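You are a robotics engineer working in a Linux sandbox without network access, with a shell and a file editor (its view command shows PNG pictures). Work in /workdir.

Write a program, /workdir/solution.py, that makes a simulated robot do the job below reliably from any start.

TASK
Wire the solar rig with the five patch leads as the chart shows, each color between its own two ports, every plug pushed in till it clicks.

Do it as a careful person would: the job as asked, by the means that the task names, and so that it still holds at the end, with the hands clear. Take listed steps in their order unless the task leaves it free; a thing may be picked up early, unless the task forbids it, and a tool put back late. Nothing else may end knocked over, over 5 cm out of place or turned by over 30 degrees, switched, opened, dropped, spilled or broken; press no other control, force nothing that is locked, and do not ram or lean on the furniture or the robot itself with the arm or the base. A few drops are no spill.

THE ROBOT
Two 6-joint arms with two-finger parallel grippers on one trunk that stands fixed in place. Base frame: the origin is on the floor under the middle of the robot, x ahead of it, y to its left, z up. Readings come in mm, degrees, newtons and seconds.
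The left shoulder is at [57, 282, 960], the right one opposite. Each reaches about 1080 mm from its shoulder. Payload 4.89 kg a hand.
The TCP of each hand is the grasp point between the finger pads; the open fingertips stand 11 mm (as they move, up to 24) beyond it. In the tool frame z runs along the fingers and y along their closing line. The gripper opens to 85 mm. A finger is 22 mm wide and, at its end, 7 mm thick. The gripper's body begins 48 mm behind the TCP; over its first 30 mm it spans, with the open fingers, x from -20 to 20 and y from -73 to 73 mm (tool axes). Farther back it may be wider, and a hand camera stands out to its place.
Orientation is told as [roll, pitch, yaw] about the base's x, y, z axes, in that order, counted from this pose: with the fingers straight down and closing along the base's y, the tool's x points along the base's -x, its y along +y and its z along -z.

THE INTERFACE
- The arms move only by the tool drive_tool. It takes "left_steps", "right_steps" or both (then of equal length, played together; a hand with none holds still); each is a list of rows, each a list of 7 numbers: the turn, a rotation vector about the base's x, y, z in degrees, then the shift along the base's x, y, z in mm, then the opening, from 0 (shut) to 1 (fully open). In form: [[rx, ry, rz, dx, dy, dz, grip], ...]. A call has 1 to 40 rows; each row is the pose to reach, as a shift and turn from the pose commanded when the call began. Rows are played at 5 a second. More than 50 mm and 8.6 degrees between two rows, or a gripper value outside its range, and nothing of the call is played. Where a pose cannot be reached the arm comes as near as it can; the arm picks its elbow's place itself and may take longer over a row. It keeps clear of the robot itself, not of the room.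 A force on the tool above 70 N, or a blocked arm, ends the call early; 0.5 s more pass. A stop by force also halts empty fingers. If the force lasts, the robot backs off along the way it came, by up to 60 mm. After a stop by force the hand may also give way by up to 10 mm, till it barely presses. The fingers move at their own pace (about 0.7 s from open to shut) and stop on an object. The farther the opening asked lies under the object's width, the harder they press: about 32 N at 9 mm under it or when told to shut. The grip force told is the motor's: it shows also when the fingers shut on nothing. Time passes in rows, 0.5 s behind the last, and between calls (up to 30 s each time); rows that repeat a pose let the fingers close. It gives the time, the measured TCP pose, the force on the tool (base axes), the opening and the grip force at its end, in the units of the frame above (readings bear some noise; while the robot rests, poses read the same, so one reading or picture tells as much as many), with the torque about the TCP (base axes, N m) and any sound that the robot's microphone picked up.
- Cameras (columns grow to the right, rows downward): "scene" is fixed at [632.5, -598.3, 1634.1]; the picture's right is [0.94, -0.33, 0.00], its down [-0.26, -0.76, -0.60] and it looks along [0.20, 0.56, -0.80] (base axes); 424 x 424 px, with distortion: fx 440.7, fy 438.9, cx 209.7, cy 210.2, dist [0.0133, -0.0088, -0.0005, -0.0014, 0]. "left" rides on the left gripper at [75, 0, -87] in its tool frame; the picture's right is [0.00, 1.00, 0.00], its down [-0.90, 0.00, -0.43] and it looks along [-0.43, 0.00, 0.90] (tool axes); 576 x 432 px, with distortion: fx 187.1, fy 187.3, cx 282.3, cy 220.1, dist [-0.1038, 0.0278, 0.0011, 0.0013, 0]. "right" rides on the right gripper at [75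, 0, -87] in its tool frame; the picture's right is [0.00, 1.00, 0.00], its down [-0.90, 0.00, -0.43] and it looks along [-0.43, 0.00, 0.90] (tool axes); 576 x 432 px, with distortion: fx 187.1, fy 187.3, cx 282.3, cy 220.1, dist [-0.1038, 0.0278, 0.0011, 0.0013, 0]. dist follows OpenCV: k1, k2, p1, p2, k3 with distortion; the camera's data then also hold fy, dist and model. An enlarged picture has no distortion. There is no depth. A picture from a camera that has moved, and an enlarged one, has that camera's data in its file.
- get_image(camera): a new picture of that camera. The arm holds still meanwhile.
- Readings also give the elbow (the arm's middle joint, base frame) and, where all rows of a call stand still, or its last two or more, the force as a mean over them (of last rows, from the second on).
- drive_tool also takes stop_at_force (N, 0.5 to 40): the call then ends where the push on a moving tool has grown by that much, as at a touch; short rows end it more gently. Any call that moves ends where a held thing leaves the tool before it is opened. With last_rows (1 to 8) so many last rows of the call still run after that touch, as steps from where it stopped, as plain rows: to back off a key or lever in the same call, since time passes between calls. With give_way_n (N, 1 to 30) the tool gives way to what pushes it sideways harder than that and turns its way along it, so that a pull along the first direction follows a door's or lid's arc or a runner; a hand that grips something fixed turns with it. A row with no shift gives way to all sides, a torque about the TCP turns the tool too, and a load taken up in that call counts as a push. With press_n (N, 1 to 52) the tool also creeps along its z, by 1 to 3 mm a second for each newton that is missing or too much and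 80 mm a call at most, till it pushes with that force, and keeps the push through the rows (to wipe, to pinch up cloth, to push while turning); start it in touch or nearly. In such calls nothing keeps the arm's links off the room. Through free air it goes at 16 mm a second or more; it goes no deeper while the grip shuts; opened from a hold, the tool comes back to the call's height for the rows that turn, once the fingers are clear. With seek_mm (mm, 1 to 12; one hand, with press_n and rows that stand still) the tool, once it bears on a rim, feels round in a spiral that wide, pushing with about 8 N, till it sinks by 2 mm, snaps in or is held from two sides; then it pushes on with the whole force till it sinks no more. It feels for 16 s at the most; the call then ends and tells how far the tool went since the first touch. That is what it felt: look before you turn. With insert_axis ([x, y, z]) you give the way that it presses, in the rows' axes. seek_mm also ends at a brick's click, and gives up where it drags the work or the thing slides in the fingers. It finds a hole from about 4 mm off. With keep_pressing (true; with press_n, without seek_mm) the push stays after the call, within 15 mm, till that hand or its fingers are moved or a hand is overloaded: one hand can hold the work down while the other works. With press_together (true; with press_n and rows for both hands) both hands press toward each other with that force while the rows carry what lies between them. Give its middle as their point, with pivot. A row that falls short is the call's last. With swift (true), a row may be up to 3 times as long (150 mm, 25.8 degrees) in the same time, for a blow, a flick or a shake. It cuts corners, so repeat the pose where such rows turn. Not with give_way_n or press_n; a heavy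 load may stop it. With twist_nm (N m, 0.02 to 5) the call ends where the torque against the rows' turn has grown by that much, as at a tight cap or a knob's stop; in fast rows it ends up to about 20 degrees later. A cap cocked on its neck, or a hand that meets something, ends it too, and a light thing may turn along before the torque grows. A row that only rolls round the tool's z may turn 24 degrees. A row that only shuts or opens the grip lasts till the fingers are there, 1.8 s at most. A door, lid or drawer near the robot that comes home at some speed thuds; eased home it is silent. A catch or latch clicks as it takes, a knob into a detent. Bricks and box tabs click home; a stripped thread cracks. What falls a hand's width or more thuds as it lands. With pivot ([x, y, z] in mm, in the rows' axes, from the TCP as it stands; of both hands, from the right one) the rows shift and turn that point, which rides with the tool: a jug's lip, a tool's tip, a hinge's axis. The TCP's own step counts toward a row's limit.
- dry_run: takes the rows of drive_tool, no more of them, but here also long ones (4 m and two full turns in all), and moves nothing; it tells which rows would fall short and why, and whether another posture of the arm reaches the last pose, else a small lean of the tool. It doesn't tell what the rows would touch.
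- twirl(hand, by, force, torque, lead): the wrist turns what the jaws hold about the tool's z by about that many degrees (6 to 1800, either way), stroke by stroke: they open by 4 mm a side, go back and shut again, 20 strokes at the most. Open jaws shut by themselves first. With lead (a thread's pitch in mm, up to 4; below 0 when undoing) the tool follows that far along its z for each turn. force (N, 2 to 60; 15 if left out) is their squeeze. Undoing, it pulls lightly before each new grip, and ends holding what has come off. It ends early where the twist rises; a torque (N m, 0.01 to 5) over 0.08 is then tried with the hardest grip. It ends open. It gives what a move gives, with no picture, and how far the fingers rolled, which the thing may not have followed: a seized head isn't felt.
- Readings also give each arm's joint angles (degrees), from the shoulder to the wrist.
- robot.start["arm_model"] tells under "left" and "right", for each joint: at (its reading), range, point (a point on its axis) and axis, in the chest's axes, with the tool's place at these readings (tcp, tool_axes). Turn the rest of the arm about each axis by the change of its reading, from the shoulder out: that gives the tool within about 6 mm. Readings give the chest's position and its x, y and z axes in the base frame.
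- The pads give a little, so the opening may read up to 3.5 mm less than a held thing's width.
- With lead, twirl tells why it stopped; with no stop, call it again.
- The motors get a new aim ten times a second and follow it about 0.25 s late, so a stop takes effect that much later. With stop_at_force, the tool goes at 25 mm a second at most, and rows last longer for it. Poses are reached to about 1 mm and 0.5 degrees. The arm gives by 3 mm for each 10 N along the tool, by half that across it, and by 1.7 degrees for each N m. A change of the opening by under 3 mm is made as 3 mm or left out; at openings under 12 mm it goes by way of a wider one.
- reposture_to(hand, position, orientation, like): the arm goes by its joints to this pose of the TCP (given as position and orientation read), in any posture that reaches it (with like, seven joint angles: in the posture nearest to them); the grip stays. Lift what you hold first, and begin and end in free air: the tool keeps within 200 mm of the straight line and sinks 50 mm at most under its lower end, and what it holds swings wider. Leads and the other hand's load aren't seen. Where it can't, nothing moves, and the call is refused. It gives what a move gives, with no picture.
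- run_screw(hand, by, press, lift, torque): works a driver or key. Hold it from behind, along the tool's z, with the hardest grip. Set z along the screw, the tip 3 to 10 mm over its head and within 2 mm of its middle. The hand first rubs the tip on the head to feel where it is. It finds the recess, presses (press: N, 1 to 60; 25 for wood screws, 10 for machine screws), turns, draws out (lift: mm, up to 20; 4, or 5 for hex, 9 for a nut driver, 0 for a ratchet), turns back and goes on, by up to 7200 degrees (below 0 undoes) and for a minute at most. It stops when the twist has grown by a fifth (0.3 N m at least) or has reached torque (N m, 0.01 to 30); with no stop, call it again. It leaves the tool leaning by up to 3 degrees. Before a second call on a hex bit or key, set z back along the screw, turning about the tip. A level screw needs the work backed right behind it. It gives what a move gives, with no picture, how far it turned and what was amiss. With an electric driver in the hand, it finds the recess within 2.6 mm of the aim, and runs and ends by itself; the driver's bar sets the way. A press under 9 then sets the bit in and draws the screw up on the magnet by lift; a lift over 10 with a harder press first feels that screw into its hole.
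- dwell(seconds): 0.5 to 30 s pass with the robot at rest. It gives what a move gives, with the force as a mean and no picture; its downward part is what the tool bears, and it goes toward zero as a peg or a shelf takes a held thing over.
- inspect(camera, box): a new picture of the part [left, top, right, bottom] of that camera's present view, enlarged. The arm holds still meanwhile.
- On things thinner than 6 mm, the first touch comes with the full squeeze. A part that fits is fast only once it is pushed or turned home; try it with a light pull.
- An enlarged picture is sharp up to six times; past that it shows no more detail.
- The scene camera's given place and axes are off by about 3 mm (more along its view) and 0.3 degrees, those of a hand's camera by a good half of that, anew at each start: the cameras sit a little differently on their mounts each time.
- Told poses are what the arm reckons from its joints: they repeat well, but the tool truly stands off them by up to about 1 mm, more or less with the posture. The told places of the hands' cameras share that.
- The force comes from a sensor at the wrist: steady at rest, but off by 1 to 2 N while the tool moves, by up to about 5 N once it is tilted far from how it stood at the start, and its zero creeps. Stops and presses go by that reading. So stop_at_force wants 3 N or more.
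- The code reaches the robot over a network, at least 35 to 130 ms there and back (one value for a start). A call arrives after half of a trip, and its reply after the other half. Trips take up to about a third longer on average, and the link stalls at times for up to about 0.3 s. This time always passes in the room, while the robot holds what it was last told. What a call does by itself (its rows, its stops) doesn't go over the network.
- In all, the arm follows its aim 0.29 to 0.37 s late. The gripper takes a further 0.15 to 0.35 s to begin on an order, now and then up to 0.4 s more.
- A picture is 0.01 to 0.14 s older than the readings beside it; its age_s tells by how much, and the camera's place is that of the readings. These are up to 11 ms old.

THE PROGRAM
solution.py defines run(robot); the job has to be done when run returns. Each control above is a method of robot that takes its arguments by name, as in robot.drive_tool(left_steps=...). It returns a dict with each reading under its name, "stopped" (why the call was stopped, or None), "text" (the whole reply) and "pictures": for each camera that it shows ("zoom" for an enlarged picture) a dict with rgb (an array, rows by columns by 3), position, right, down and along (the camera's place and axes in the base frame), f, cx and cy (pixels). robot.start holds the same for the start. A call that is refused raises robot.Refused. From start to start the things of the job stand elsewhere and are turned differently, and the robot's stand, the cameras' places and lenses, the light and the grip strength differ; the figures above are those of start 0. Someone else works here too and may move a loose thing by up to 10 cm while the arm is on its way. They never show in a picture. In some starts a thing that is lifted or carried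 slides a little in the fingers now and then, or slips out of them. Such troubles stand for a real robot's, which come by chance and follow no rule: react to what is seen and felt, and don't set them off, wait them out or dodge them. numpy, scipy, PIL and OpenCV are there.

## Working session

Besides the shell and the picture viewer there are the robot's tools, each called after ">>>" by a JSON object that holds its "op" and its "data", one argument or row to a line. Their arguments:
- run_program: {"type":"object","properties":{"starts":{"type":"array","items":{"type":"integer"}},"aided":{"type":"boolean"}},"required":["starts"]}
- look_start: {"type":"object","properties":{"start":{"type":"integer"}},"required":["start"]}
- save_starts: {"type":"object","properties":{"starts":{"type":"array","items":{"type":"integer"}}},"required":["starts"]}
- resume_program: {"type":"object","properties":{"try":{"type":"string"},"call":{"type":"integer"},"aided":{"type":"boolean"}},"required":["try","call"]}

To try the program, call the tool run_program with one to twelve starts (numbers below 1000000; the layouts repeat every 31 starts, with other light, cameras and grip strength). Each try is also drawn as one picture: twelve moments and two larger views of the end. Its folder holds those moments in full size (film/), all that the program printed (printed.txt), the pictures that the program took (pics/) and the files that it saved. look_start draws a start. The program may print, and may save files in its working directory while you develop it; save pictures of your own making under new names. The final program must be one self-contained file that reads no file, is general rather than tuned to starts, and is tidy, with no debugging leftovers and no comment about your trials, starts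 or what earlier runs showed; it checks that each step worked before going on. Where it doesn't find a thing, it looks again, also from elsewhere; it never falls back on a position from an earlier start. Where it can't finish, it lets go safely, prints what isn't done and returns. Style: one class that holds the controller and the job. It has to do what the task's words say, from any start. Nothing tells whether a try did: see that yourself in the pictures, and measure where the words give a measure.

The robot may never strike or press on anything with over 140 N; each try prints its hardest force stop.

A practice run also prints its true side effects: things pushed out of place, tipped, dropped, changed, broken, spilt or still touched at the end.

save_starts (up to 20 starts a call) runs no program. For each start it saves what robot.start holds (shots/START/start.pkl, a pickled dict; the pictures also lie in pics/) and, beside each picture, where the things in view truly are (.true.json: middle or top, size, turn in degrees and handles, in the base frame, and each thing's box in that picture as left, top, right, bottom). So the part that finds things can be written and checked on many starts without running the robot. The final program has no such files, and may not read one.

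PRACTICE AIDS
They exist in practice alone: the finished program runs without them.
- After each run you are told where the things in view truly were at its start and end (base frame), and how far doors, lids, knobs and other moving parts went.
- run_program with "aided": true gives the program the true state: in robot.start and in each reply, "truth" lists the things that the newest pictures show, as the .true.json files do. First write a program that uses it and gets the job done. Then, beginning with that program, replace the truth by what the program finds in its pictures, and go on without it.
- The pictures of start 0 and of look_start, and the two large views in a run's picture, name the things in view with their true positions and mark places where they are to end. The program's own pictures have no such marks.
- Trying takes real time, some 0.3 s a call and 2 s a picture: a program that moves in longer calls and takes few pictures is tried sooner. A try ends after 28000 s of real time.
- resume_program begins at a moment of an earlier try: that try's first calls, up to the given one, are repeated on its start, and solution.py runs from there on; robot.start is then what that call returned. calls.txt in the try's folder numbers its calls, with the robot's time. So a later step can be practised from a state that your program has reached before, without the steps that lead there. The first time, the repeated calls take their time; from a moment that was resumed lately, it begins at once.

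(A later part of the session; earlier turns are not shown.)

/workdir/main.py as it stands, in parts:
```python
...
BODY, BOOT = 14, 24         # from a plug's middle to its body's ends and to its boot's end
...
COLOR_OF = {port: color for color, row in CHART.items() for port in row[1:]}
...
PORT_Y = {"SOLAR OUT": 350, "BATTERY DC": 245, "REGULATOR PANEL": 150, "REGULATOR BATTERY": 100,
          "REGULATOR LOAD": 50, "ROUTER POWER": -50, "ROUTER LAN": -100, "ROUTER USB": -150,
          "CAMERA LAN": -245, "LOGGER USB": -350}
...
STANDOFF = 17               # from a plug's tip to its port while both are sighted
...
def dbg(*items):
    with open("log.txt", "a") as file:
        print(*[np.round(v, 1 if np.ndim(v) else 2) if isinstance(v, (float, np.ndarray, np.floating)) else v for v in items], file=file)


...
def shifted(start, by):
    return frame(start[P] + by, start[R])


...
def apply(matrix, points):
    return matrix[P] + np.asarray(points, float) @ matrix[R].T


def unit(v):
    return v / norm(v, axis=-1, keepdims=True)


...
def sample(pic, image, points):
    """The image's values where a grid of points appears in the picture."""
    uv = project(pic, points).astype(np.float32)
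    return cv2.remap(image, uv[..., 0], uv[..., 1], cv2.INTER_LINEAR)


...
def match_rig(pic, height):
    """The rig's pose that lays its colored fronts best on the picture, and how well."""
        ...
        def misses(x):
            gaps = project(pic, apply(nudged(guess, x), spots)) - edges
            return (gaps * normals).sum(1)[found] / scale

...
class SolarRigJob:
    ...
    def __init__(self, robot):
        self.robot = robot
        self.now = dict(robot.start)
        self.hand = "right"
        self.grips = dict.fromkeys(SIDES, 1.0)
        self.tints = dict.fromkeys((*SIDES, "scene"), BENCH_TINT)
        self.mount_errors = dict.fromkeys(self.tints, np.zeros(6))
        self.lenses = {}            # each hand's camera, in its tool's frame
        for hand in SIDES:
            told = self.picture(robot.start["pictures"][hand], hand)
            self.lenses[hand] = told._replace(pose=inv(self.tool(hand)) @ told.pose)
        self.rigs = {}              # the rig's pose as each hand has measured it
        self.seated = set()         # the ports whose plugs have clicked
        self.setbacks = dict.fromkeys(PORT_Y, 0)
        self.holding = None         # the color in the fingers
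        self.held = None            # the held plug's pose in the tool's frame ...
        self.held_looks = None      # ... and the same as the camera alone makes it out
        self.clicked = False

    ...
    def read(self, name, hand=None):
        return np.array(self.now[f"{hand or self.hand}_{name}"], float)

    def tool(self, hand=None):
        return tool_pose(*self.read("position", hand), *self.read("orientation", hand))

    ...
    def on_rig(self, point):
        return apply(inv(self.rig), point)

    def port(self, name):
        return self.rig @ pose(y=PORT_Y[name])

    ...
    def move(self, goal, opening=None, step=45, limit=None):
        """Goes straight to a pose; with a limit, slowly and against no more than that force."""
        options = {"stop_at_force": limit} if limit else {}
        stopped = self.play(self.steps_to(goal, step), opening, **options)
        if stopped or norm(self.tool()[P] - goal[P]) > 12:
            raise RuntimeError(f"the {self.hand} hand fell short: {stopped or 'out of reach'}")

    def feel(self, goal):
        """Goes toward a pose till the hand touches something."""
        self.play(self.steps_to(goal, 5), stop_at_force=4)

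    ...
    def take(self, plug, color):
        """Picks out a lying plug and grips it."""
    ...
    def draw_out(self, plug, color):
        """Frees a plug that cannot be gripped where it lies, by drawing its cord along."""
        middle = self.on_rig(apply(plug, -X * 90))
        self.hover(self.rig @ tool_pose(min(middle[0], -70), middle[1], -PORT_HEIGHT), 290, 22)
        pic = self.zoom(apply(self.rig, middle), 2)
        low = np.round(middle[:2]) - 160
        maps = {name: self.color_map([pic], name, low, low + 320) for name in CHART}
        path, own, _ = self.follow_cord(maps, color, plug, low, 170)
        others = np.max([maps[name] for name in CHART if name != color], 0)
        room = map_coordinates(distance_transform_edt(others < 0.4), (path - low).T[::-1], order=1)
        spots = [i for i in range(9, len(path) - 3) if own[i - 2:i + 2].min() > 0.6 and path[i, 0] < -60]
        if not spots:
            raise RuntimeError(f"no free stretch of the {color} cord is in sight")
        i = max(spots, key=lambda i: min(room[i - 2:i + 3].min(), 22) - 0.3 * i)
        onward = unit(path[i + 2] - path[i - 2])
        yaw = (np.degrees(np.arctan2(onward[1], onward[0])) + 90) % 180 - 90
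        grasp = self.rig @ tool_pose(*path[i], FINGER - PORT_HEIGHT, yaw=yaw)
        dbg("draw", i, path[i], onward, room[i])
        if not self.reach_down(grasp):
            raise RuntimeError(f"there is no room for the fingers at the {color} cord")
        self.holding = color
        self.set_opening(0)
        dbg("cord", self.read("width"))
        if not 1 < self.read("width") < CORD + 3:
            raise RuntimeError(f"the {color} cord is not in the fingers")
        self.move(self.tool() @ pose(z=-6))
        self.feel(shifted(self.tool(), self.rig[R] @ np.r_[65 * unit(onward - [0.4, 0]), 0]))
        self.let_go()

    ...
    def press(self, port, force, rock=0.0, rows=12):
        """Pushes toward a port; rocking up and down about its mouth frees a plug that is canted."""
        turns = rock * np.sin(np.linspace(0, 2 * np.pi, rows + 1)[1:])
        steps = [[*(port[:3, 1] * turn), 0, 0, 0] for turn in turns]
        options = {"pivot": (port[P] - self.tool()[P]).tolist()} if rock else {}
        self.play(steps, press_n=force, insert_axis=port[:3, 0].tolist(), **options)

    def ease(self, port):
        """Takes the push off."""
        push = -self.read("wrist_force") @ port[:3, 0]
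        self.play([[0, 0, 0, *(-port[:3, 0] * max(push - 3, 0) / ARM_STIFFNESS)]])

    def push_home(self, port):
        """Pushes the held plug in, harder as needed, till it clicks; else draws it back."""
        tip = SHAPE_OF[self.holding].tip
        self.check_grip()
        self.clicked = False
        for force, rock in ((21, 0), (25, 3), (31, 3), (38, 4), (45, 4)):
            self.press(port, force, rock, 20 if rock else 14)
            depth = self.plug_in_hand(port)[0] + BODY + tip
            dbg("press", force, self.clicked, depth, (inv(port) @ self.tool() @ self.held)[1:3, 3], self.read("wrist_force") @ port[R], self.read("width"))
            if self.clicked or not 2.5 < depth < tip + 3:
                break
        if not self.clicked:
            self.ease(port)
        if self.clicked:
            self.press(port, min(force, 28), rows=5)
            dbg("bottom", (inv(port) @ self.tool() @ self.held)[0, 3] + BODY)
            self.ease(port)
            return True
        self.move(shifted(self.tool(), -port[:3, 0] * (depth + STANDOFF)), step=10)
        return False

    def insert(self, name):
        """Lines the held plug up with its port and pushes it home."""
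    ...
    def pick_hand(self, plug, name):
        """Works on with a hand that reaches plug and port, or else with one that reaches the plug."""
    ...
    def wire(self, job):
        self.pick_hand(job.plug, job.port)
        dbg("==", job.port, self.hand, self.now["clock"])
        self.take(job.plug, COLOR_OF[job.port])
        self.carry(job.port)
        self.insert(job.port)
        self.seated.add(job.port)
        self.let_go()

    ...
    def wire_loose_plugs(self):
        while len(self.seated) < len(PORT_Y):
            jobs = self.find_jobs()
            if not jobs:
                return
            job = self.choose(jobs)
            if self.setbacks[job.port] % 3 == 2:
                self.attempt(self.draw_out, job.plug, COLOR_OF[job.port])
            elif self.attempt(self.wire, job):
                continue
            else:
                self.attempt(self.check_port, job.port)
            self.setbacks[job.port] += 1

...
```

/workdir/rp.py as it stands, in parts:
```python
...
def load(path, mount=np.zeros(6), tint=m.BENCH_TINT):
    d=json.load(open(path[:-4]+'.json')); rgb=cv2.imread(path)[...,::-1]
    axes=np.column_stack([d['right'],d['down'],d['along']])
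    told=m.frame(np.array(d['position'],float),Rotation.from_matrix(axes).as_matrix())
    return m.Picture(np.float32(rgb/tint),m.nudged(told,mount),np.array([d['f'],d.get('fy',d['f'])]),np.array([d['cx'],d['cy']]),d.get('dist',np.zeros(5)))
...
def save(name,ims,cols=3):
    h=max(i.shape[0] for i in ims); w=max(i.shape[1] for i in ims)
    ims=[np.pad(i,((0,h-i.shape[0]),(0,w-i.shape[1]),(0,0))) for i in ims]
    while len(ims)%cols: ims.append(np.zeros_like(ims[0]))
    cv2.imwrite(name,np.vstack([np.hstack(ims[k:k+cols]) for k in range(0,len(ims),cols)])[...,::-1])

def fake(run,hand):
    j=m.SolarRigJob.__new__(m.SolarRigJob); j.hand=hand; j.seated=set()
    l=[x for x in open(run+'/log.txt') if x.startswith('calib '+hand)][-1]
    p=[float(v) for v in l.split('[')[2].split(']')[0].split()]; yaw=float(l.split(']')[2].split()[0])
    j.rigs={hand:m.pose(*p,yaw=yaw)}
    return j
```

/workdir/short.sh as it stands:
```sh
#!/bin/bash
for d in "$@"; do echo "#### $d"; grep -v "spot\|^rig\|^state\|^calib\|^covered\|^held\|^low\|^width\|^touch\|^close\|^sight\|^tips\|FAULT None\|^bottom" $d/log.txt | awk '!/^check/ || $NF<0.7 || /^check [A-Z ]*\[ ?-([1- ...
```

```bash
cd /workdir && ./short.sh runs/023_start6 runs/023_start11 runs/023_start3 | cut -c1-700
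```

```text
#### runs/023_start6
== SOLAR OUT left 56.9|FAULT high|   FAULT drop|   heard/stopped 71.0 thud None|HITCH 73.2 the yellow plug is not held by its flanks|check SOLAR OUT [-0.  0.  0.] [0. 0. 0.] 0.0|NOT IN SOLAR OUT None
== SOLAR OUT left 83.5|FAULT mouth|   FAULT drop|HITCH 110.0 the yellow plug is not held by its flanks|check SOLAR OUT [-2.2  0.3 -0. ] [ 0.  -0.  -0.2] 0.06|NOT IN SOLAR OUT None|draw 9 [-79.7 352. ] [-1.   0.1] 128.96|cord 2.9
== SOLAR OUT left 149.0|FAULT half|   half depth 3.46 None
== REGULATOR LOAD left 188.1|FAULT halfloose|   half depth 3.96 None|HITCH 219.6 fault|check REGULATOR LOAD [-5.5  0.2 -0. ] [0.  0.1 0. ] 1.0|NOT IN REGULATOR LOAD 5.55|press 21 True 10.3
== REGULATOR BATTERY left 247.9|FAULT tug|press 21 True 9.38|   heard/stopped 284.8 pop None|   pulled pop [-0.7 -0.6 -2.9] -9.92
== ROUTER POWER right 300.5|FAULT pull|press 21 True 11.25|   heard/stopped 329.4 pop None|   pulled pop [ 0.1  0.4 -0.6] -27.99
== ROUTER LAN right 337.8|FAULT off|press 21 False 1.24|press 21 True 14.24
== ROUTER USB right 384.1|FAULT turn|   FAULT drop|HITCH 405.8 the green plug is not held by its flanks|check ROUTER USB [ 0. -0.  0.] [ 0.  0. -0.] 0.0|NOT IN ROUTER USB None
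== ROUTER USB right 417.8|FAULT turnback|   FAULT drop|HITCH 441.1 the green plug is not held by its flanks|check ROUTER USB [ 0. -0.  0.] [ 0.  0. -0.] 0.0|NOT IN ROUTER USB None|draw 9 [-222.1 -289.6] [-0.5 -0.9] 94.05|cord 2.9
== ROUTER USB right 484.3|FAULT roll|   FAULT drop|   heard/stopped 504.6 thud, thud None|HITCH 515.1 the green plug is not held by its flanks|check ROUTER USB [ 0. -0.  0.] [ 0.  0. -0.] 0.0|NOT IN ROUTER USB None
== BATTERY DC left 639.7|press 21 True 10.4|check SOLAR OUT [-10.4  -2.5  -0. ] [-0.4  0.4  4.8] 0.74|NOT IN SOLAR OUT 10.4|SLIP [-1.1 -0.5 -2.4] -4.67 0.8 -2.48|press 21 False -0.97|SLIP [ 0.9 -0.  -1.9] -3.07 2.01 -0.6|   heard/stopped 707.5 None stopped in row 3 (left hand): the held thing left the tool; the commanded pose is |press 21 False 0.96|HITCH 709.4 the yellow plug is not held by its flanks|check REGULATOR BATTERY [3.  2.5 0. ] [-0.   0.  -0.7] 0.1|NOT IN REGULATOR BATTERY None|check ROUTER POWER [0. 0. 0.] [ 0.  0. -0.] 0.0|NOT IN ROUTER POWER None|check ROUTER USB [ 0. -0.  0.] [ 0.  0. -0.] 0.0|NOT IN ROUTER USB None|check LOGGER USB [0. 0. 0.] [ 0.  0. -0.] 0.0|NOT IN LOGGER 
== SOLAR OUT left 759.2|SLIP [ 0.2 -0.8  0.8] -0.27 -0.4 0.73|press 21 True 10.0
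== ROUTER POWER right 864.6|press 21 True 10.75|check LOGGER USB [0. 0. 0.] [ 0.  0. -0.] 0.0|NOT IN LOGGER USB None|check ROUTER USB [ 0. -0.  0.] [ 0.  0. -0.] 0.0|NOT IN ROUTER USB None|check REGULATOR LOAD [-0.8  0.2 -0. ] [ 0.3  0.  -0.1] 1.0|check ROUTER USB [ 0. -0.  0.] [ 0.  0. -0.] 0.0|NOT IN ROUTER USB None|check LOGGER USB [0. 0. 0.] [ 0.  0. -0.] 0.0|NOT IN LOGGER USB None|check LOGGER USB [0. 0. 0.] [ 0.  0. -0.] 0.0|NOT IN LOGGER USB None|check ROUTER USB [ 0. -0.  0.] [ 0.  0. -0.] 0.0|NOT IN ROUTER USB None|
#### runs/023_start11
== SOLAR OUT left 60.6|FAULT high|   FAULT drop|   heard/stopped 77.1 thud None|HITCH 79.7 the yellow plug is not held by its flanks|check SOLAR OUT [0. 0. 0.] [ 0.  0. -0.] 0.0|NOT IN SOLAR OUT None
== SOLAR OUT left 92.2|FAULT mouth|   FAULT drop|HITCH 122.8 the yellow plug is not held by its flanks|check SOLAR OUT [-1.   0.8 -0. ] [ 0.  -0.  -0.6] 0.1|NOT IN SOLAR OUT None|draw 9 [-70.  347.9] [-1.  0.] 262.02|cord 2.8
== SOLAR OUT left 165.7|FAULT half|   half depth 4.58 None
== BATTERY DC left 207.1|FAULT halfloose|   half depth 3.98 None|HITCH 249.2 fault|check BATTERY DC [-5.7  0.  -0. ] [-0.2  0.5  0.1] 1.0|NOT IN BATTERY DC 5.66|press 21 True 10.47
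== REGULATOR BATTERY left 278.7|FAULT tug|press 21 True 9.99|   heard/stopped 321.0 pop None|   pulled pop [-0.3  0.1  1.3] -9.14
== REGULATOR LOAD left 330.0|FAULT pull|press 21 True 10.15|   heard/stopped 364.8 pop None|   pulled pop [-0.2 -0.4  0.8] -27.52
== LOGGER USB right 379.4|FAULT off|press 21 False 1.35|press 21 True 10.25
== ROUTER USB right 428.9|FAULT turn|   FAULT drop|HITCH 452.5 the green plug is not held by its flanks|check ROUTER USB [ 0. -0.  0.] [ 0.  0. -0.] 0.0|NOT IN ROUTER USB None
== CAMERA LAN right 464.8|FAULT turnback|   FAULT drop|HITCH 490.4 the blue plug is not held by its flanks|check CAMERA LAN [0. 0. 0.] [ 0.  0. -0.] 0.0|NOT IN CAMERA LAN None
== CAMERA LAN right 504.1|FAULT roll|   FAULT drop|HITCH 527.4 the right hand fell short: out of reach|HITCH 530.1 the right hand fell short: out of reach|HITCH 531.0 the right hand fell short: out of reach|HITCH 531.9 the right hand fell short: out of reach|HITCH 532.9 the right hand fell short: out of reach|HITCH 533.8 the right hand fell short: out of reach|HITCH 534.7 the right hand fell short: out of reach|HITCH 535.7 the right hand fell short: out of reach|HITCH 536.6 the right hand fell short: out of reach|HITCH 537.6 the right hand fell short: out of reach|HITCH 538.5 the right hand fell short: out of reach|HITCH 539.4 the right hand fell short: out of reach|HITCH 540.4 the right han
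== REGULATOR BATTERY left 587.7|press 21 True 10.29|HITCH 630.6 the left hand cannot get a look there
== CAMERA LAN right 640.8|SLIP [ 0.1 -1.1 -1.3] -1.46 0.96 -0.93|press 21 False 9.47|press 25 True 15.24
== REGULATOR PANEL left 772.6|press 21 False 6.34|press 25 True 10.84
== ROUTER POWER right 819.1|press 21 True 10.2|check REGULATOR LOAD [0. 0. 0.] [ 0.  0. -0.] 0.0|NOT IN REGULATOR LOAD None
== REGULATOR LOAD left 889.8|press 21 True 10.31|check ROUTER LAN [1.2 0.6 0. ] [-0.3  0.2  0.5] 0.69|
#### runs/023_start3
== SOLAR OUT left 60.0|FAULT high|   FAULT drop|HITCH 77.9 the yellow plug is not held by its flanks|check SOLAR OUT [0. 0. 0.] [ 0.  0. -0.] 0.0|NOT IN SOLAR OUT None
== SOLAR OUT left 88.6|FAULT mouth|   FAULT drop|HITCH 116.0 the yellow plug is not held by its flanks|check SOLAR OUT [-17.   -0.3  -0. ] [-0.  -0.2  0.1] 0.25|NOT IN SOLAR OUT None|draw 9 [-73.  359.1] [-1.   0.2] 132.89|cord 3.2
== SOLAR OUT left 158.2|FAULT half|   half depth 5.58 None
== REGULATOR BATTERY left 199.0|FAULT halfloose|   half depth 5.64 None|HITCH 232.7 fault|check REGULATOR BATTERY [-4.4  0.  -0. ] [-0.   0.4 -0.2] 1.0|NOT IN REGULATOR BATTERY 4.37|press 21 True 10.1
== CAMERA LAN right 269.5|FAULT tug|SLIP [-0.1 -0.1 -0.7] -3.26 0.36 -0.61|press 21 True 13.85|   heard/stopped 310.5 pop None|   pulled pop [3.  1.6 0. ] -8.52
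== ROUTER LAN right 319.4|FAULT pull|press 21 True 13.49|   heard/stopped 353.4 pop None|   pulled pop [ 1.2 -1.   0.9] -27.56
== ROUTER POWER right 361.7|FAULT off|press 21 False 1.67|press 21 True 11.04
== ROUTER USB right 412.4|FAULT turn|   FAULT drop|HITCH 435.5 the green plug is not held by its flanks|check ROUTER USB [-0.  0.  0.] [0. 0. 0.] 0.0|NOT IN ROUTER USB None
== ROUTER USB right 448.2|FAULT turnback|   FAULT drop|HITCH 472.5 the green plug is not held by its flanks|check ROUTER USB [-0.  0.  0.] [0. 0. 0.] 0.0|NOT IN ROUTER USB None|draw 9 [-176.5 -330.3] [-0.5 -0.9] 99.45|cord 3.2
== ROUTER USB right 518.0|FAULT roll|   FAULT drop|HITCH 544.4 the right hand fell short: out of reach|HITCH 547.1 the right hand fell short: out of reach|HITCH 548.1 the right hand fell short: out of reach|HITCH 549.1 the right hand fell short: out of reach
== REGULATOR LOAD left 691.4|SLIP [ 0.7  0.3 -0.7] -3.49 0.99 -0.03|press 21 True 10.87
== ROUTER USB right 735.5|SLIP [-0.4 -1.7 -0.6] -3.5 0.07 -0.74|press 21 True 9.87|check CAMERA LAN [-9.2  2.8 -0. ] [ 1.1  0.3 -5.5] 1.0|NOT IN CAMERA LAN 9.22|SLIP [ 0.9 -0.3 -1.8] -2.58 1.9 -0.68|press 21 True 14.26|check ROUTER LAN [7.6 0.1 0. ] [-0.  -0.1  0. ] 0.04|NOT IN ROUTER LAN None|check SOLAR OUT [-5.2 -0.2 -0. ] [0.1 0.4 0.8] 1.0|NOT IN SOLAR OUT 5.2|press 21 True 10.3
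== ROUTER LAN right 865.5|press 21 True 13.42|
```

View /workdir/runs/023_start6/film.png

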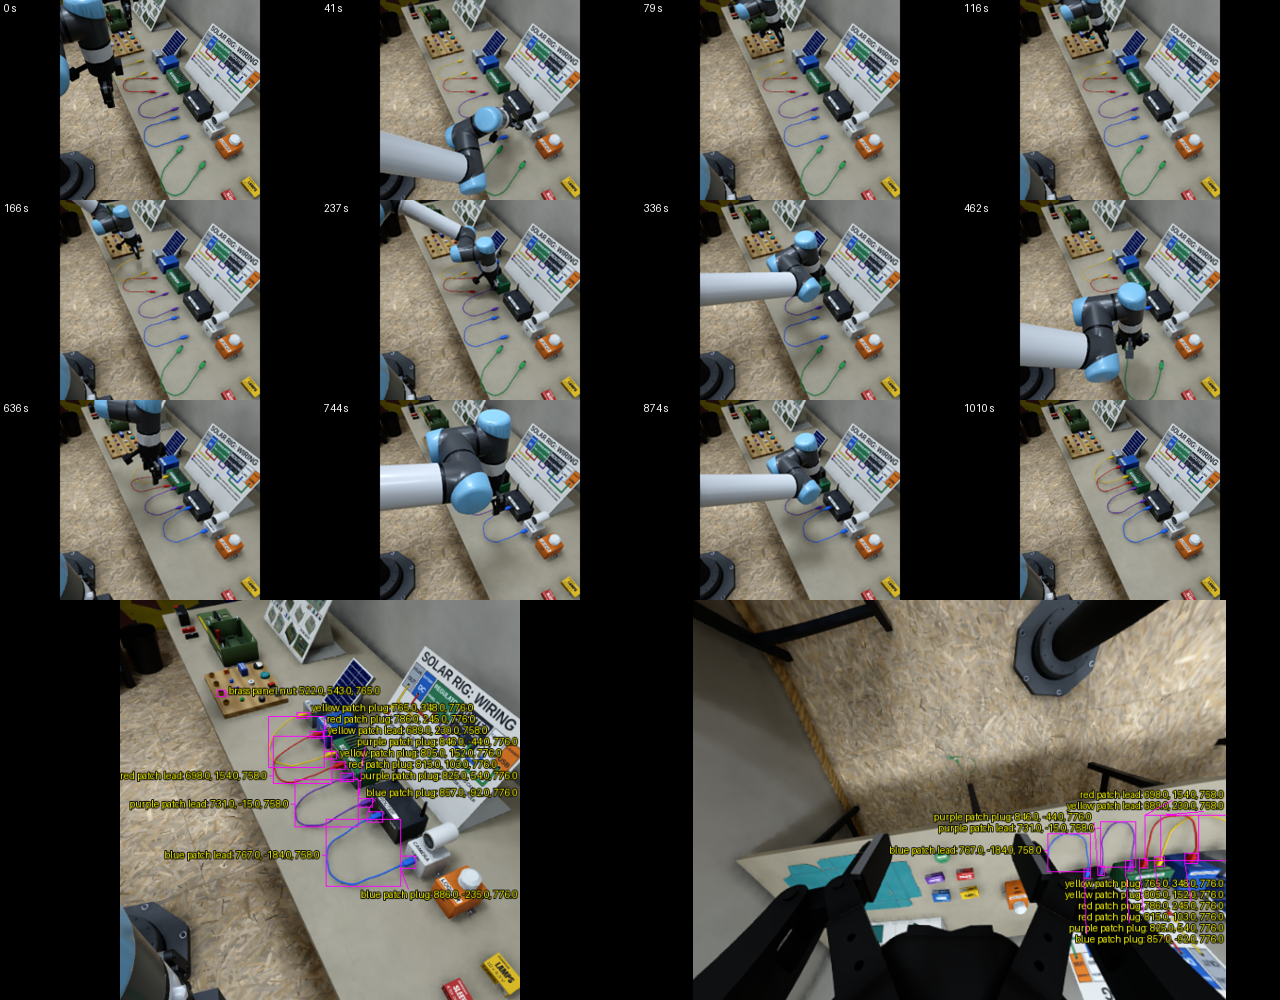

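```bash
cd /workdir && awk '$2>515 && $2<590' runs/023_start11/calls.txt | cut -c1-260 | head -70
```

```text
343 515.9 s drive_tool
344 516.8 s drive_tool
345 517.0 s inspect
346 518.8 s drive_tool
347 518.9 s inspect
348 520.5 s drive_tool
349 523.4 s drive_tool
350 525.0 s drive_tool
351 526.5 s drive_tool
352 527.4 s drive_tool
353 529.1 s drive_tool
354 530.1 s drive_tool
355 531.0 s drive_tool
356 531.9 s drive_tool
357 532.9 s drive_tool
358 533.8 s drive_tool
359 534.7 s drive_tool
360 535.7 s drive_tool
361 536.6 s drive_tool
362 537.6 s drive_tool
363 538.5 s drive_tool
364 539.4 s drive_tool
365 540.4 s drive_tool
366 541.5 s drive_tool
367 542.4 s drive_tool
368 543.3 s drive_tool
369 544.2 s drive_tool
370 545.2 s drive_tool
371 548.6 s drive_tool
372 553.0 s drive_tool
373 553.1 s inspect
374 555.3 s drive_tool
375 555.4 s inspect
376 556.8 s drive_tool
377 557.0 s inspect
378 558.4 s drive_tool
379 558.5 s inspect
380 560.8 s drive_tool
381 562.2 s drive_tool
382 566.4 s drive_tool
383 569.3 s drive_tool
384 570.3 s drive_tool
385 572.0 s drive_tool
386 572.1 s inspect
387 575.8 s drive_tool
388 577.5 s drive_tool
389 578.4 s drive_tool
390 580.2 s drive_tool
391 581.7 s drive_tool
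392 585.2 s drive_tool
393 587.7 s drive_tool
394 587.9 s inspect
395 588.0 s inspect
```

```bash
cd /workdir && cat > solution.py <<'E'
import numpy as np
def run(robot):
    s=robot.start
    print(s["text"][:1500])
    r=robot.dry_run(right_steps=[[0,0,0,0,0,60,0.3]])
    print(r["text"][:1200])
    r=robot.drive_tool(right_steps=[[0,0,0,0,0,20,0.3],[0,0,0,0,0,40,0.3]])
    print(r["text"][:1200])
E
cat mkres.py
```

```text
"""mkres.py RUN TIME HAND 'code using job' -> solution.py for resume_program; prints the call number"""
import sys
run,t,hand,code=sys.argv[1],float(sys.argv[2]),sys.argv[3],sys.argv[4]
L=open(run+'/log.txt').read().splitlines()
st={}; seated=set(); port=None
for l in L:
    w=l.split()
    if w[0]=='state': st[w[1]]=eval(l[len('state '+w[1]):])
    if w[0]=='==':
        if float(w[-1])>t: break
        port=' '.join(w[1:-2])
    if w[0]=='NOT': port=' '.join(w[2:-1])
    if w[0]=='press' and 'True' in l: seated.add(port)
src=open('main.py').read()+f'''

def run(robot):
    class Proxy:
        def __getattr__(self, k): return getattr(robot, k)
    proxy = Proxy()
    proxy.start = dict(robot.dwell(seconds=0.5))
    proxy.start["pictures"] = {{h: robot.get_image(camera=h)["pictures"][h] for h in SIDES}}
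    job = SolarRigJob(proxy)
    for h, (rig, mount, tint) in {st!r}.items():
        job.rigs[h], job.mount_errors[h], job.tints[h] = np.array(rig), np.array(mount), np.array(tint)
        dbg("state", h, repr((rig, mount, tint)))
    job.hand = {hand!r}
    job.seated = {seated!r}
'''+''.join('    '+x+'\n' for x in code.splitlines())
open('solution.py','w').write(src)
c=[l.split() for l in open(run+'/calls.txt') if float(l.split()[1])<=t and 'drive' in l][-1]
print('call',c, 'seated',seated)
```

>>> {"op": "resume_program", "data": {
  "try": "runs/023_start11",
  "call": 355
}}

```text
start 11: the program ran to its end; ended at 532 s after 2 calls; force stops 0; side effects: none; picture: runs/024_start11/film.png
truly, at the start (base frame, mm): yellow patch lead middle [595.0, 151.0, 743.0]; yellow patch plug middle [656.0, 257.0, 746.0], turned -57.0 degrees; yellow patch plug middle [717.0, 161.0, 746.0], turned -57.0 degrees; red patch lead middle [629.0, 4.0, 744.0]; red patch plug middle [719.0, 84.0, 746.0], turned -75.0 degrees; red patch plug middle [748.0, -26.0, 746.0], turned -78.0 degrees; purple patch lead middle [678.0, -91.0, 744.0]; purple patch plug middle [724.0, 23.0, 746.0], turned -51.0 degrees; purple patch plug middle [792.0, -62.0, 746.0], turned -46.0 degrees; blue patch lead middle [714.0, -184.0, 744.0]; blue patch plug middle [809.0, -105.0, 747.0], turned -78.0 degrees; blue patch plug middle [834.0, -217.0, 746.0], turned -78.0 degrees; green patch lead middle [684.0, -271.0, 744.0]; green patch plug middle [761.0, -175.0, 745.0], turned -66.0 degrees; green patch plug middle [804.0, -281.0, 745.0], turned -66.0 degrees; brass panel nut middle [534.0, 484.0, 765.0], turned -78.0 degrees
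truly, at the end (base frame, mm): yellow patch lead middle [638.0, 264.0, 751.0]; yellow patch plug middle [760.0, 347.0, 776.0], turned -78.0 degrees; yellow patch plug middle [720.0, 164.0, 746.0], turned -101.0 degrees; red patch lead middle [687.0, 162.0, 751.0]; red patch plug middle [786.0, 245.0, 776.0], turned -78.0 degrees; red patch plug middle [799.0, 103.0, 746.0], turned -87.0 degrees; purple patch lead middle [707.0, -70.0, 744.0]; purple patch plug middle [793.0, 40.0, 746.0], turned -57.0 degrees; purple patch plug middle [795.0, -64.0, 746.0], turned -41.0 degrees; blue patch lead middle [714.0, -199.0, 744.0]; blue patch plug middle [810.0, -104.0, 747.0], turned -78.0 degrees; blue patch plug middle [769.0, -187.0, 747.0], turned 10.0 degrees; green patch lead middle [743.0, -329.0, 752.0]; green patch plug middle [730.0, -204.0, 746.0], turned -59.0 degrees; green patch plug middle [906.0, -338.0, 776.0], turned -79.0 degrees; sleeve pack middle [876.0, -518.0, 750.0], turned -81.0 degrees
clock: 531.0
left_position: [469.9, 559.4, 1100.6]
left_orientation: [0.2, 0.1, -0.1]
left_wrist_force: [0.3, -0.6, 0.3]
left_wrist_torque: [0.08, 0.03, 0.02]
left_width: 85.2
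left_gripper_force: 0.2
left_joint angles: [-36.7, -10.7, 0.0, 105.8, 95.2, 90.2, -36.8]
left_elbow: [1.0, 366.9, 1377.9]
right_position: [782.2, -214.0, 824.3]
right_orientation: [45.0, -9.3, 76.5]
right_wrist_force: [-1.4, 0.4, 0.2]
right_wrist_torque: [-0.06, -0.2, -0.08]
right_width: 24.8
right_gripper_force: 0.1
right_joint angles: [0.3, 82.3, 0.0, 1.1, 40.0, 73.8, -86.5]
right_elbow: [481.1, -409.7, 1017.1]
right hand out of reach, approached as far as the arm can: row 1 (row 1: joint 3 at its end (1 is at the shoulder); short by 18.0 mm and 0.0 degrees)
right joints allow a turn about the tool's z of: [260.0, -80.0]
chest position: [0.0, 0.1, 960.0]
chest axes: [[1.0, 0.0, 0.0], [0.0, 1.0, 0.0], [0.0, 0.0, 1.0]]
right hand would fall short: row 1 (row 1: joint 3 at its end (1 is at the shoulder); short by 40.0 mm and 0.0 degrees; no clear posture reaches the last pose from here; it does with the tool turned by [-7.0, -29.0, -5.0] degrees about the base axes)
clock: 532.3
left_position: [470.0, 559.4, 1100.6]
left_orientation: [0.2, 0.1, -0.1]
left_wrist_force: [0.0, -0.6, 0.3]
left_wrist_torque: [0.07, -0.02, 0.02]
left_width: 85.2
left_gripper_force: 0.1
left_joint angles: [-36.7, -10.7, 0.0, 105.8, 95.2, 90.2, -36.8]
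left_elbow: [1.0, 366.9, 1377.9]
right_position: [781.1, -213.8, 843.7]
right_orientation: [44.7, -9.3, 76.4]
right_wrist_force: [-0.7, 0.7, 0.1]
right_wrist_torque: [-0.08, -0.12, -0.03]
right_width: 24.8
right_gripper_force: 0.1
right_joint angles: [0.3, 80.9, 0.0, 1.1, 39.0, 73.7, -86.4]
right_elbow: [480.0, -411.0, 1026.9]
right hand out of reach, approached as far as the arm can: row 2 (row 2: joint 3 at its end (1 is at the shoulder); short by 20.0 mm and 0.0 degrees)
right joints allow a turn about the tool's z of: [260.0, -80.0]
chest position: [0.1, 0.1, 960.0]
chest axes: [[1.0, 0.0, -0.0001], [0.0, 1.0, 0.0], [0.0001, 0.0, 1.0]]
```

```bash
cd /workdir && ls shots | wc -l; ls runs | tr '\n' ' '; ls runs/022_start42/pics | head -12; ls v | tr '\n' ' '
```

```text
31
003_start0 004_start0 005_start0 006_start0 007_start0 008_start0 008_start1 009_start0 010_start2 010_start3 010_start4 010_start5 010_start6 010_start7 011_start10 011_start11 011_start12 011_start13 011_start14 011_start15 011_start16 011_start17 011_start18 011_start19 011_start8 011_start9 012_start18 013_start10 014_start10 014_start11 014_start15 014_start18 014_start20 014_start21 015_start22 015_start23 015_start24 015_start25 015_start26 015_start27 015_start28 015_start29 015_start30 016_start3 016_start4 016_start5 017_start11 017_start6 017_start7 018_start11 019_start11 020_start11 021_start11 022_start42 022_start46 022_start51 022_start53 022_start54 022_start57 023_start11 023_start26 023_start3 023_start6 024_start11 000_left.json
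000_left.png
000_right.json
000_right.png
000_scene.json
000_scene.png
005_left.json
005_left.png
009_zoom.json
009_zoom.png
012_zoom.json
012_zoom.png
a.png cases.pkl g54.png m0.png m12.png m18.png m24.png m30.png m6.png ov.png s11.png s23.png s23b.png sp.png spots.pkl 
```

```bash
cd /workdir && cat > t20.py <<'E'
from rp import *
import glob
seen={}
for d in sorted(glob.glob('runs/01[0145]_*')+glob.glob('runs/00[89]_*')):
    s=int(d.split('start')[1]); seen[s%31]=d
ims=[]
for s,d in sorted(seen.items()):
    f=sorted(glob.glob(d+'/pics/*_left.png'))
    f=[x for x in f if '/000_' not in x][0]
    im=cv2.imread(f)[...,::-1]
    ims.append(im)
print(len(ims))
save('v/ch.png',ims[:2],2)
E
python3 t20.py
```

```text
Traceback (most recent call last):
  File "/workdir/t20.py", line 9, in <module>
    f=[x for x in f if '/000_' not in x][0]
      ~~~~~~~~~~~~~~~~~~~~~~~~~~~~~~~~~~^^^
IndexError: list index out of range
```

View /workdir/v/ch.png

```text
The path /workdir/v/ch.png does not exist. Please provide a valid path.
```

```bash
cd /workdir && cat > t20.py <<'E'
from rp import *
import glob
seen={}
for d in sorted(glob.glob('runs/0*')):
    f=[x for x in sorted(glob.glob(d+'/pics/*_left.png')) if '/000_' not in x]
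    try: j=fake(d,'left')
    except Exception: continue
    if f: seen[int(d.split('start')[1])%31]=(f[0],j)
print(len(seen))
ims=[]
for s,(f,j) in sorted(seen.items()):
    ims.append(cv2.imread(f)[...,::-1])
save('v/ch.png',ims[:2],2)
E
python3 t20.py
```

```text
29
```

View /workdir/v/ch.png

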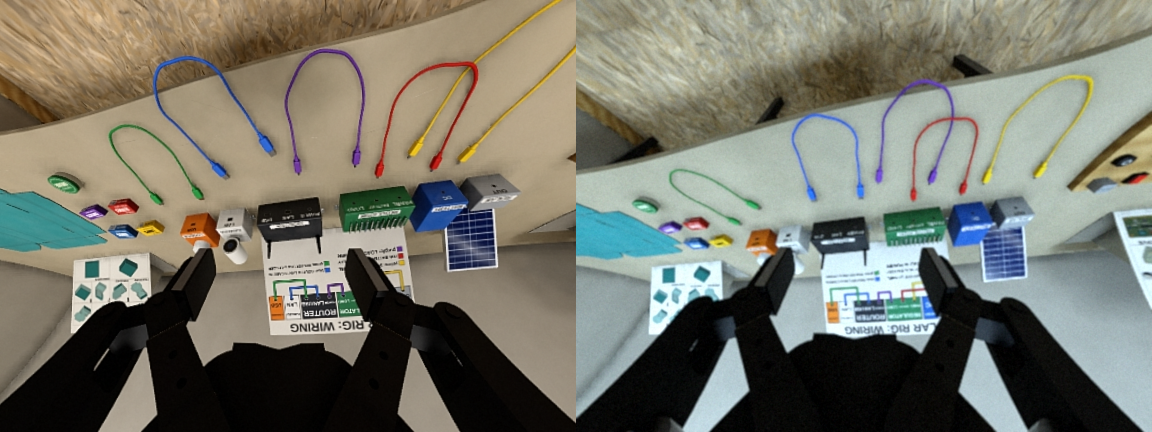

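```bash
cd /workdir && cat > t20.py <<'E'
from rp import *
import glob
ims=[]
seen={}
for d in sorted(glob.glob('runs/0*')):
    try: j=fake(d,'left')
    except Exception: continue
    seen[int(d.split('start')[1])%31]=j
for s in range(31):
    pic=load(f'shots/{s}/pics/000_scene.png')
    rig=seen[s].rig if s in seen else m.match_rig(pic,776)[0]
    u,v=np.meshgrid(np.linspace(330,-330,250),np.linspace(400,-20,170))
    pts=m.apply(rig,np.stack([130+v*np.sin(np.radians(25)),u,-36+v*np.cos(np.radians(25))],-1))
    im=np.uint8(np.clip(m.sample(pic,pic.rgb*m.BENCH_TINT,pts),0,255))
    cv2.putText(im,str(s),(2,14),0,0.5,(255,0,255),2)
    ims.append(im)
save('v/ch.png',ims,6)
E
python3 t20.py
```

```text
(no output)
```

View /workdir/v/ch.png

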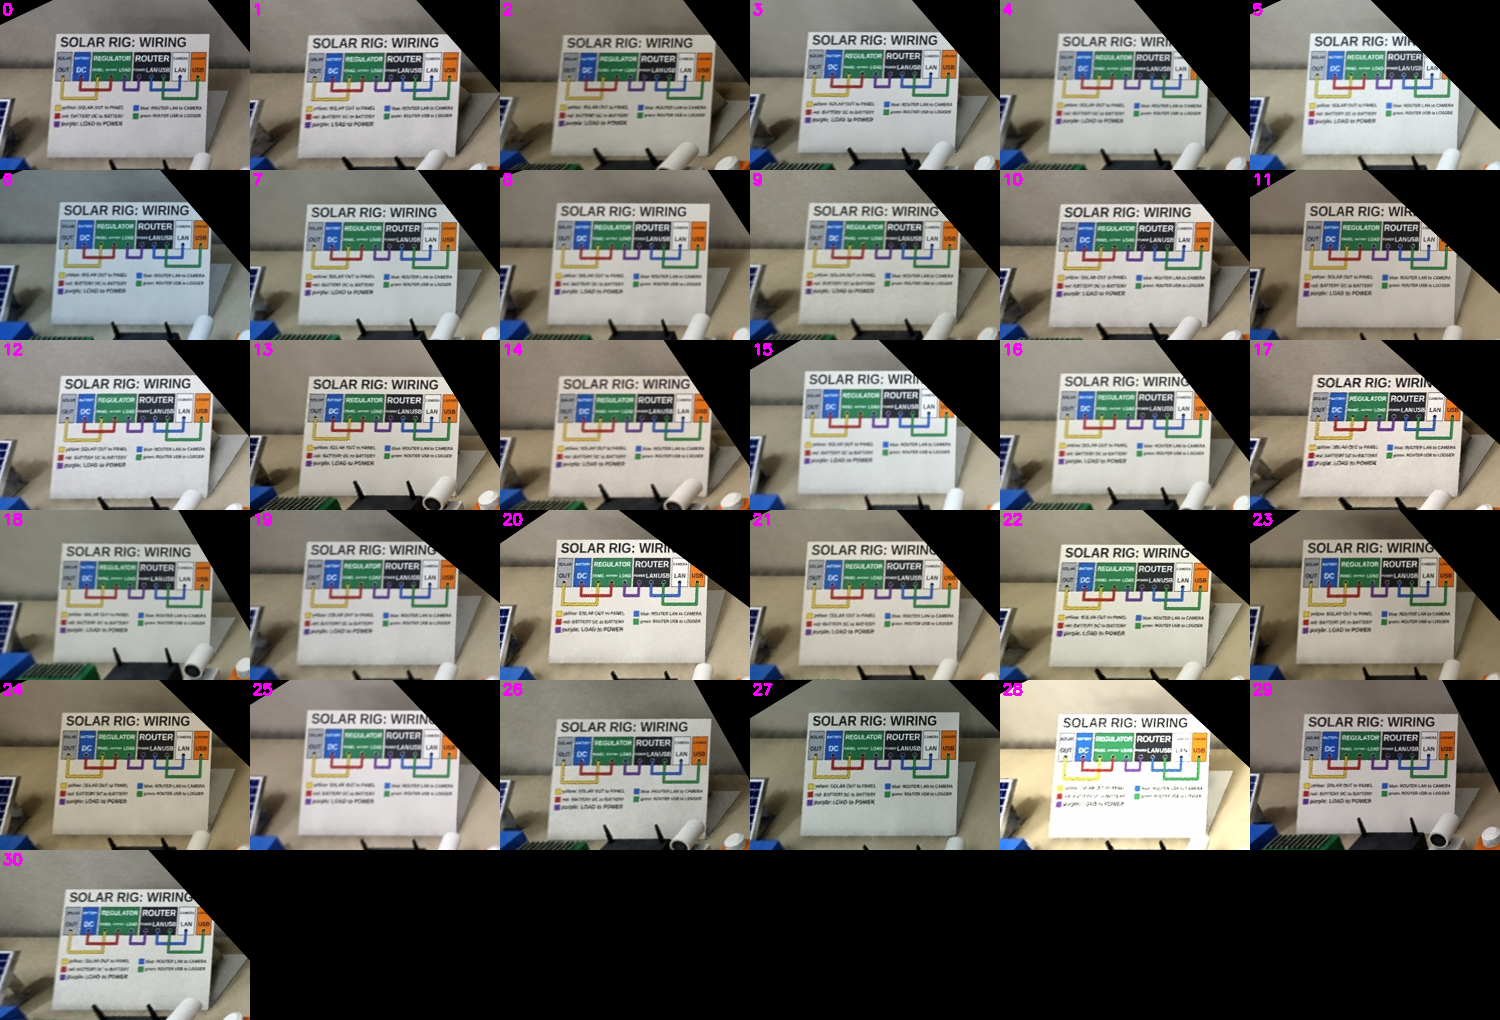

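```bash
cd /workdir && cp main.py main_v5.py && python3 - <<'E'
s=open('main.py').read()
def rep(a,b):
    global s
    assert s.count(a)==1,(s.count(a),a)
    s=s.replace(a,b)
rep("""        self.setbacks = dict.fromkeys(PORT_Y, 0)
""","""        self.setbacks = dict.fromkeys(PORT_Y, 0)    # the failed tries at each port ...
        self.misses = dict.fromkeys(PORT_Y, 0)      # ... and the last ones that gripped no plug
""")
rep("""        self.pick_hand(job.plug, job.port)
        dbg("==", job.port, self.hand, self.now["clock"])
        self.take(job.plug, COLOR_OF[job.port])
""","""        self.misses[job.port] += 1
        self.pick_hand(job.plug, job.port)
        dbg("==", job.port, self.hand, self.now["clock"])
        self.take(job.plug, COLOR_OF[job.port])
        self.misses[job.port] = 0
""")
rep("""            if self.setbacks[job.port] % 3 == 2:
""","""            if self.misses[job.port] == 2:
                self.misses[job.port] = 0
""")
rep("""        self.feel(shifted(self.tool(), self.rig[R] @ np.r_[65 * unit(onward - [0.4, 0]), 0]))
""","""        way = np.r_[65 * unit(onward - [0.4, 0]), 0]
        way[0] = max(way[0], -150 - self.on_rig(plug[P])[0])        # well short of the bench's edge
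        self.feel(shifted(self.tool(), self.rig[R] @ way))
""")
rep("""        if not self.clicked:
            self.ease(port)
        if self.clicked:
            self.press(port, min(force, 28), rows=5)
            dbg("bottom", (inv(port) @ self.tool() @ self.held)[0, 3] + BODY)
            self.ease(port)
            return True
        self.move(shifted(self.tool(), -port[:3, 0] * (depth + STANDOFF)), step=10)
        return False
""","""        if not self.clicked:
            self.ease(port)         # a plug may still click as the push comes off
        if self.clicked:
            self.press(port, min(force, 28), rows=5)
            dbg("bottom", (inv(port) @ self.tool() @ self.held)[0, 3] + BODY)
            self.ease(port)
            return True
        self.move(shifted(self.tool(), -port[:3, 0] * (depth + STANDOFF)), step=10)
        return False
""")
open('main.py','w').write(s)
E
ls runs/022_start42; cat runs/022_start42/printed.txt | head; awk 'length>100 && !/dbg\(/ {print FILENAME": "FNR": "length}' main.py
python3 - <<'E'
import sys; sys.path.insert(0,'/workdir')
import os; os.chdir('/workdir')
from rp import *
ims=[]
for d in ['runs/022_start42','runs/022_start46','runs/022_start53','runs/022_start57']:
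    j=fake(d,'right')
    f=sorted(glob.glob(d+'/pics/*_right.png'))[-1]
    pic=load(f)
    x,y=np.meshgrid(np.arange(-400,60),np.arange(300,-300,-2))
    ims.append(np.uint8(np.clip(m.sample(pic,pic.rgb*m.BENCH_TINT,m.apply(j.rig,np.stack([x,y,0*x-36],-1))),0,255)))
save('v/edge.png',ims,2)
E
```

```text
calls.txt
film
film.png
log.txt
pics
printed.txt
solution.py
Setback: there is no room for the fingers at the blue plug
Setback: there is no room for the fingers at the blue plug
Setback: there is no room for the fingers at the blue plug
Setback: the blue plug is not where it was seen
All ten plugs are in.
main.py: 64: 137
main.py: 278: 101
main.py: 443: 101
main.py: 564: 102
main.py: 580: 101
main.py: 627: 104
main.py: 635: 101
main.py: 662: 104
main.py: 746: 105
main.py: 778: 102
main.py: 888: 102
main.py: 952: 109
```

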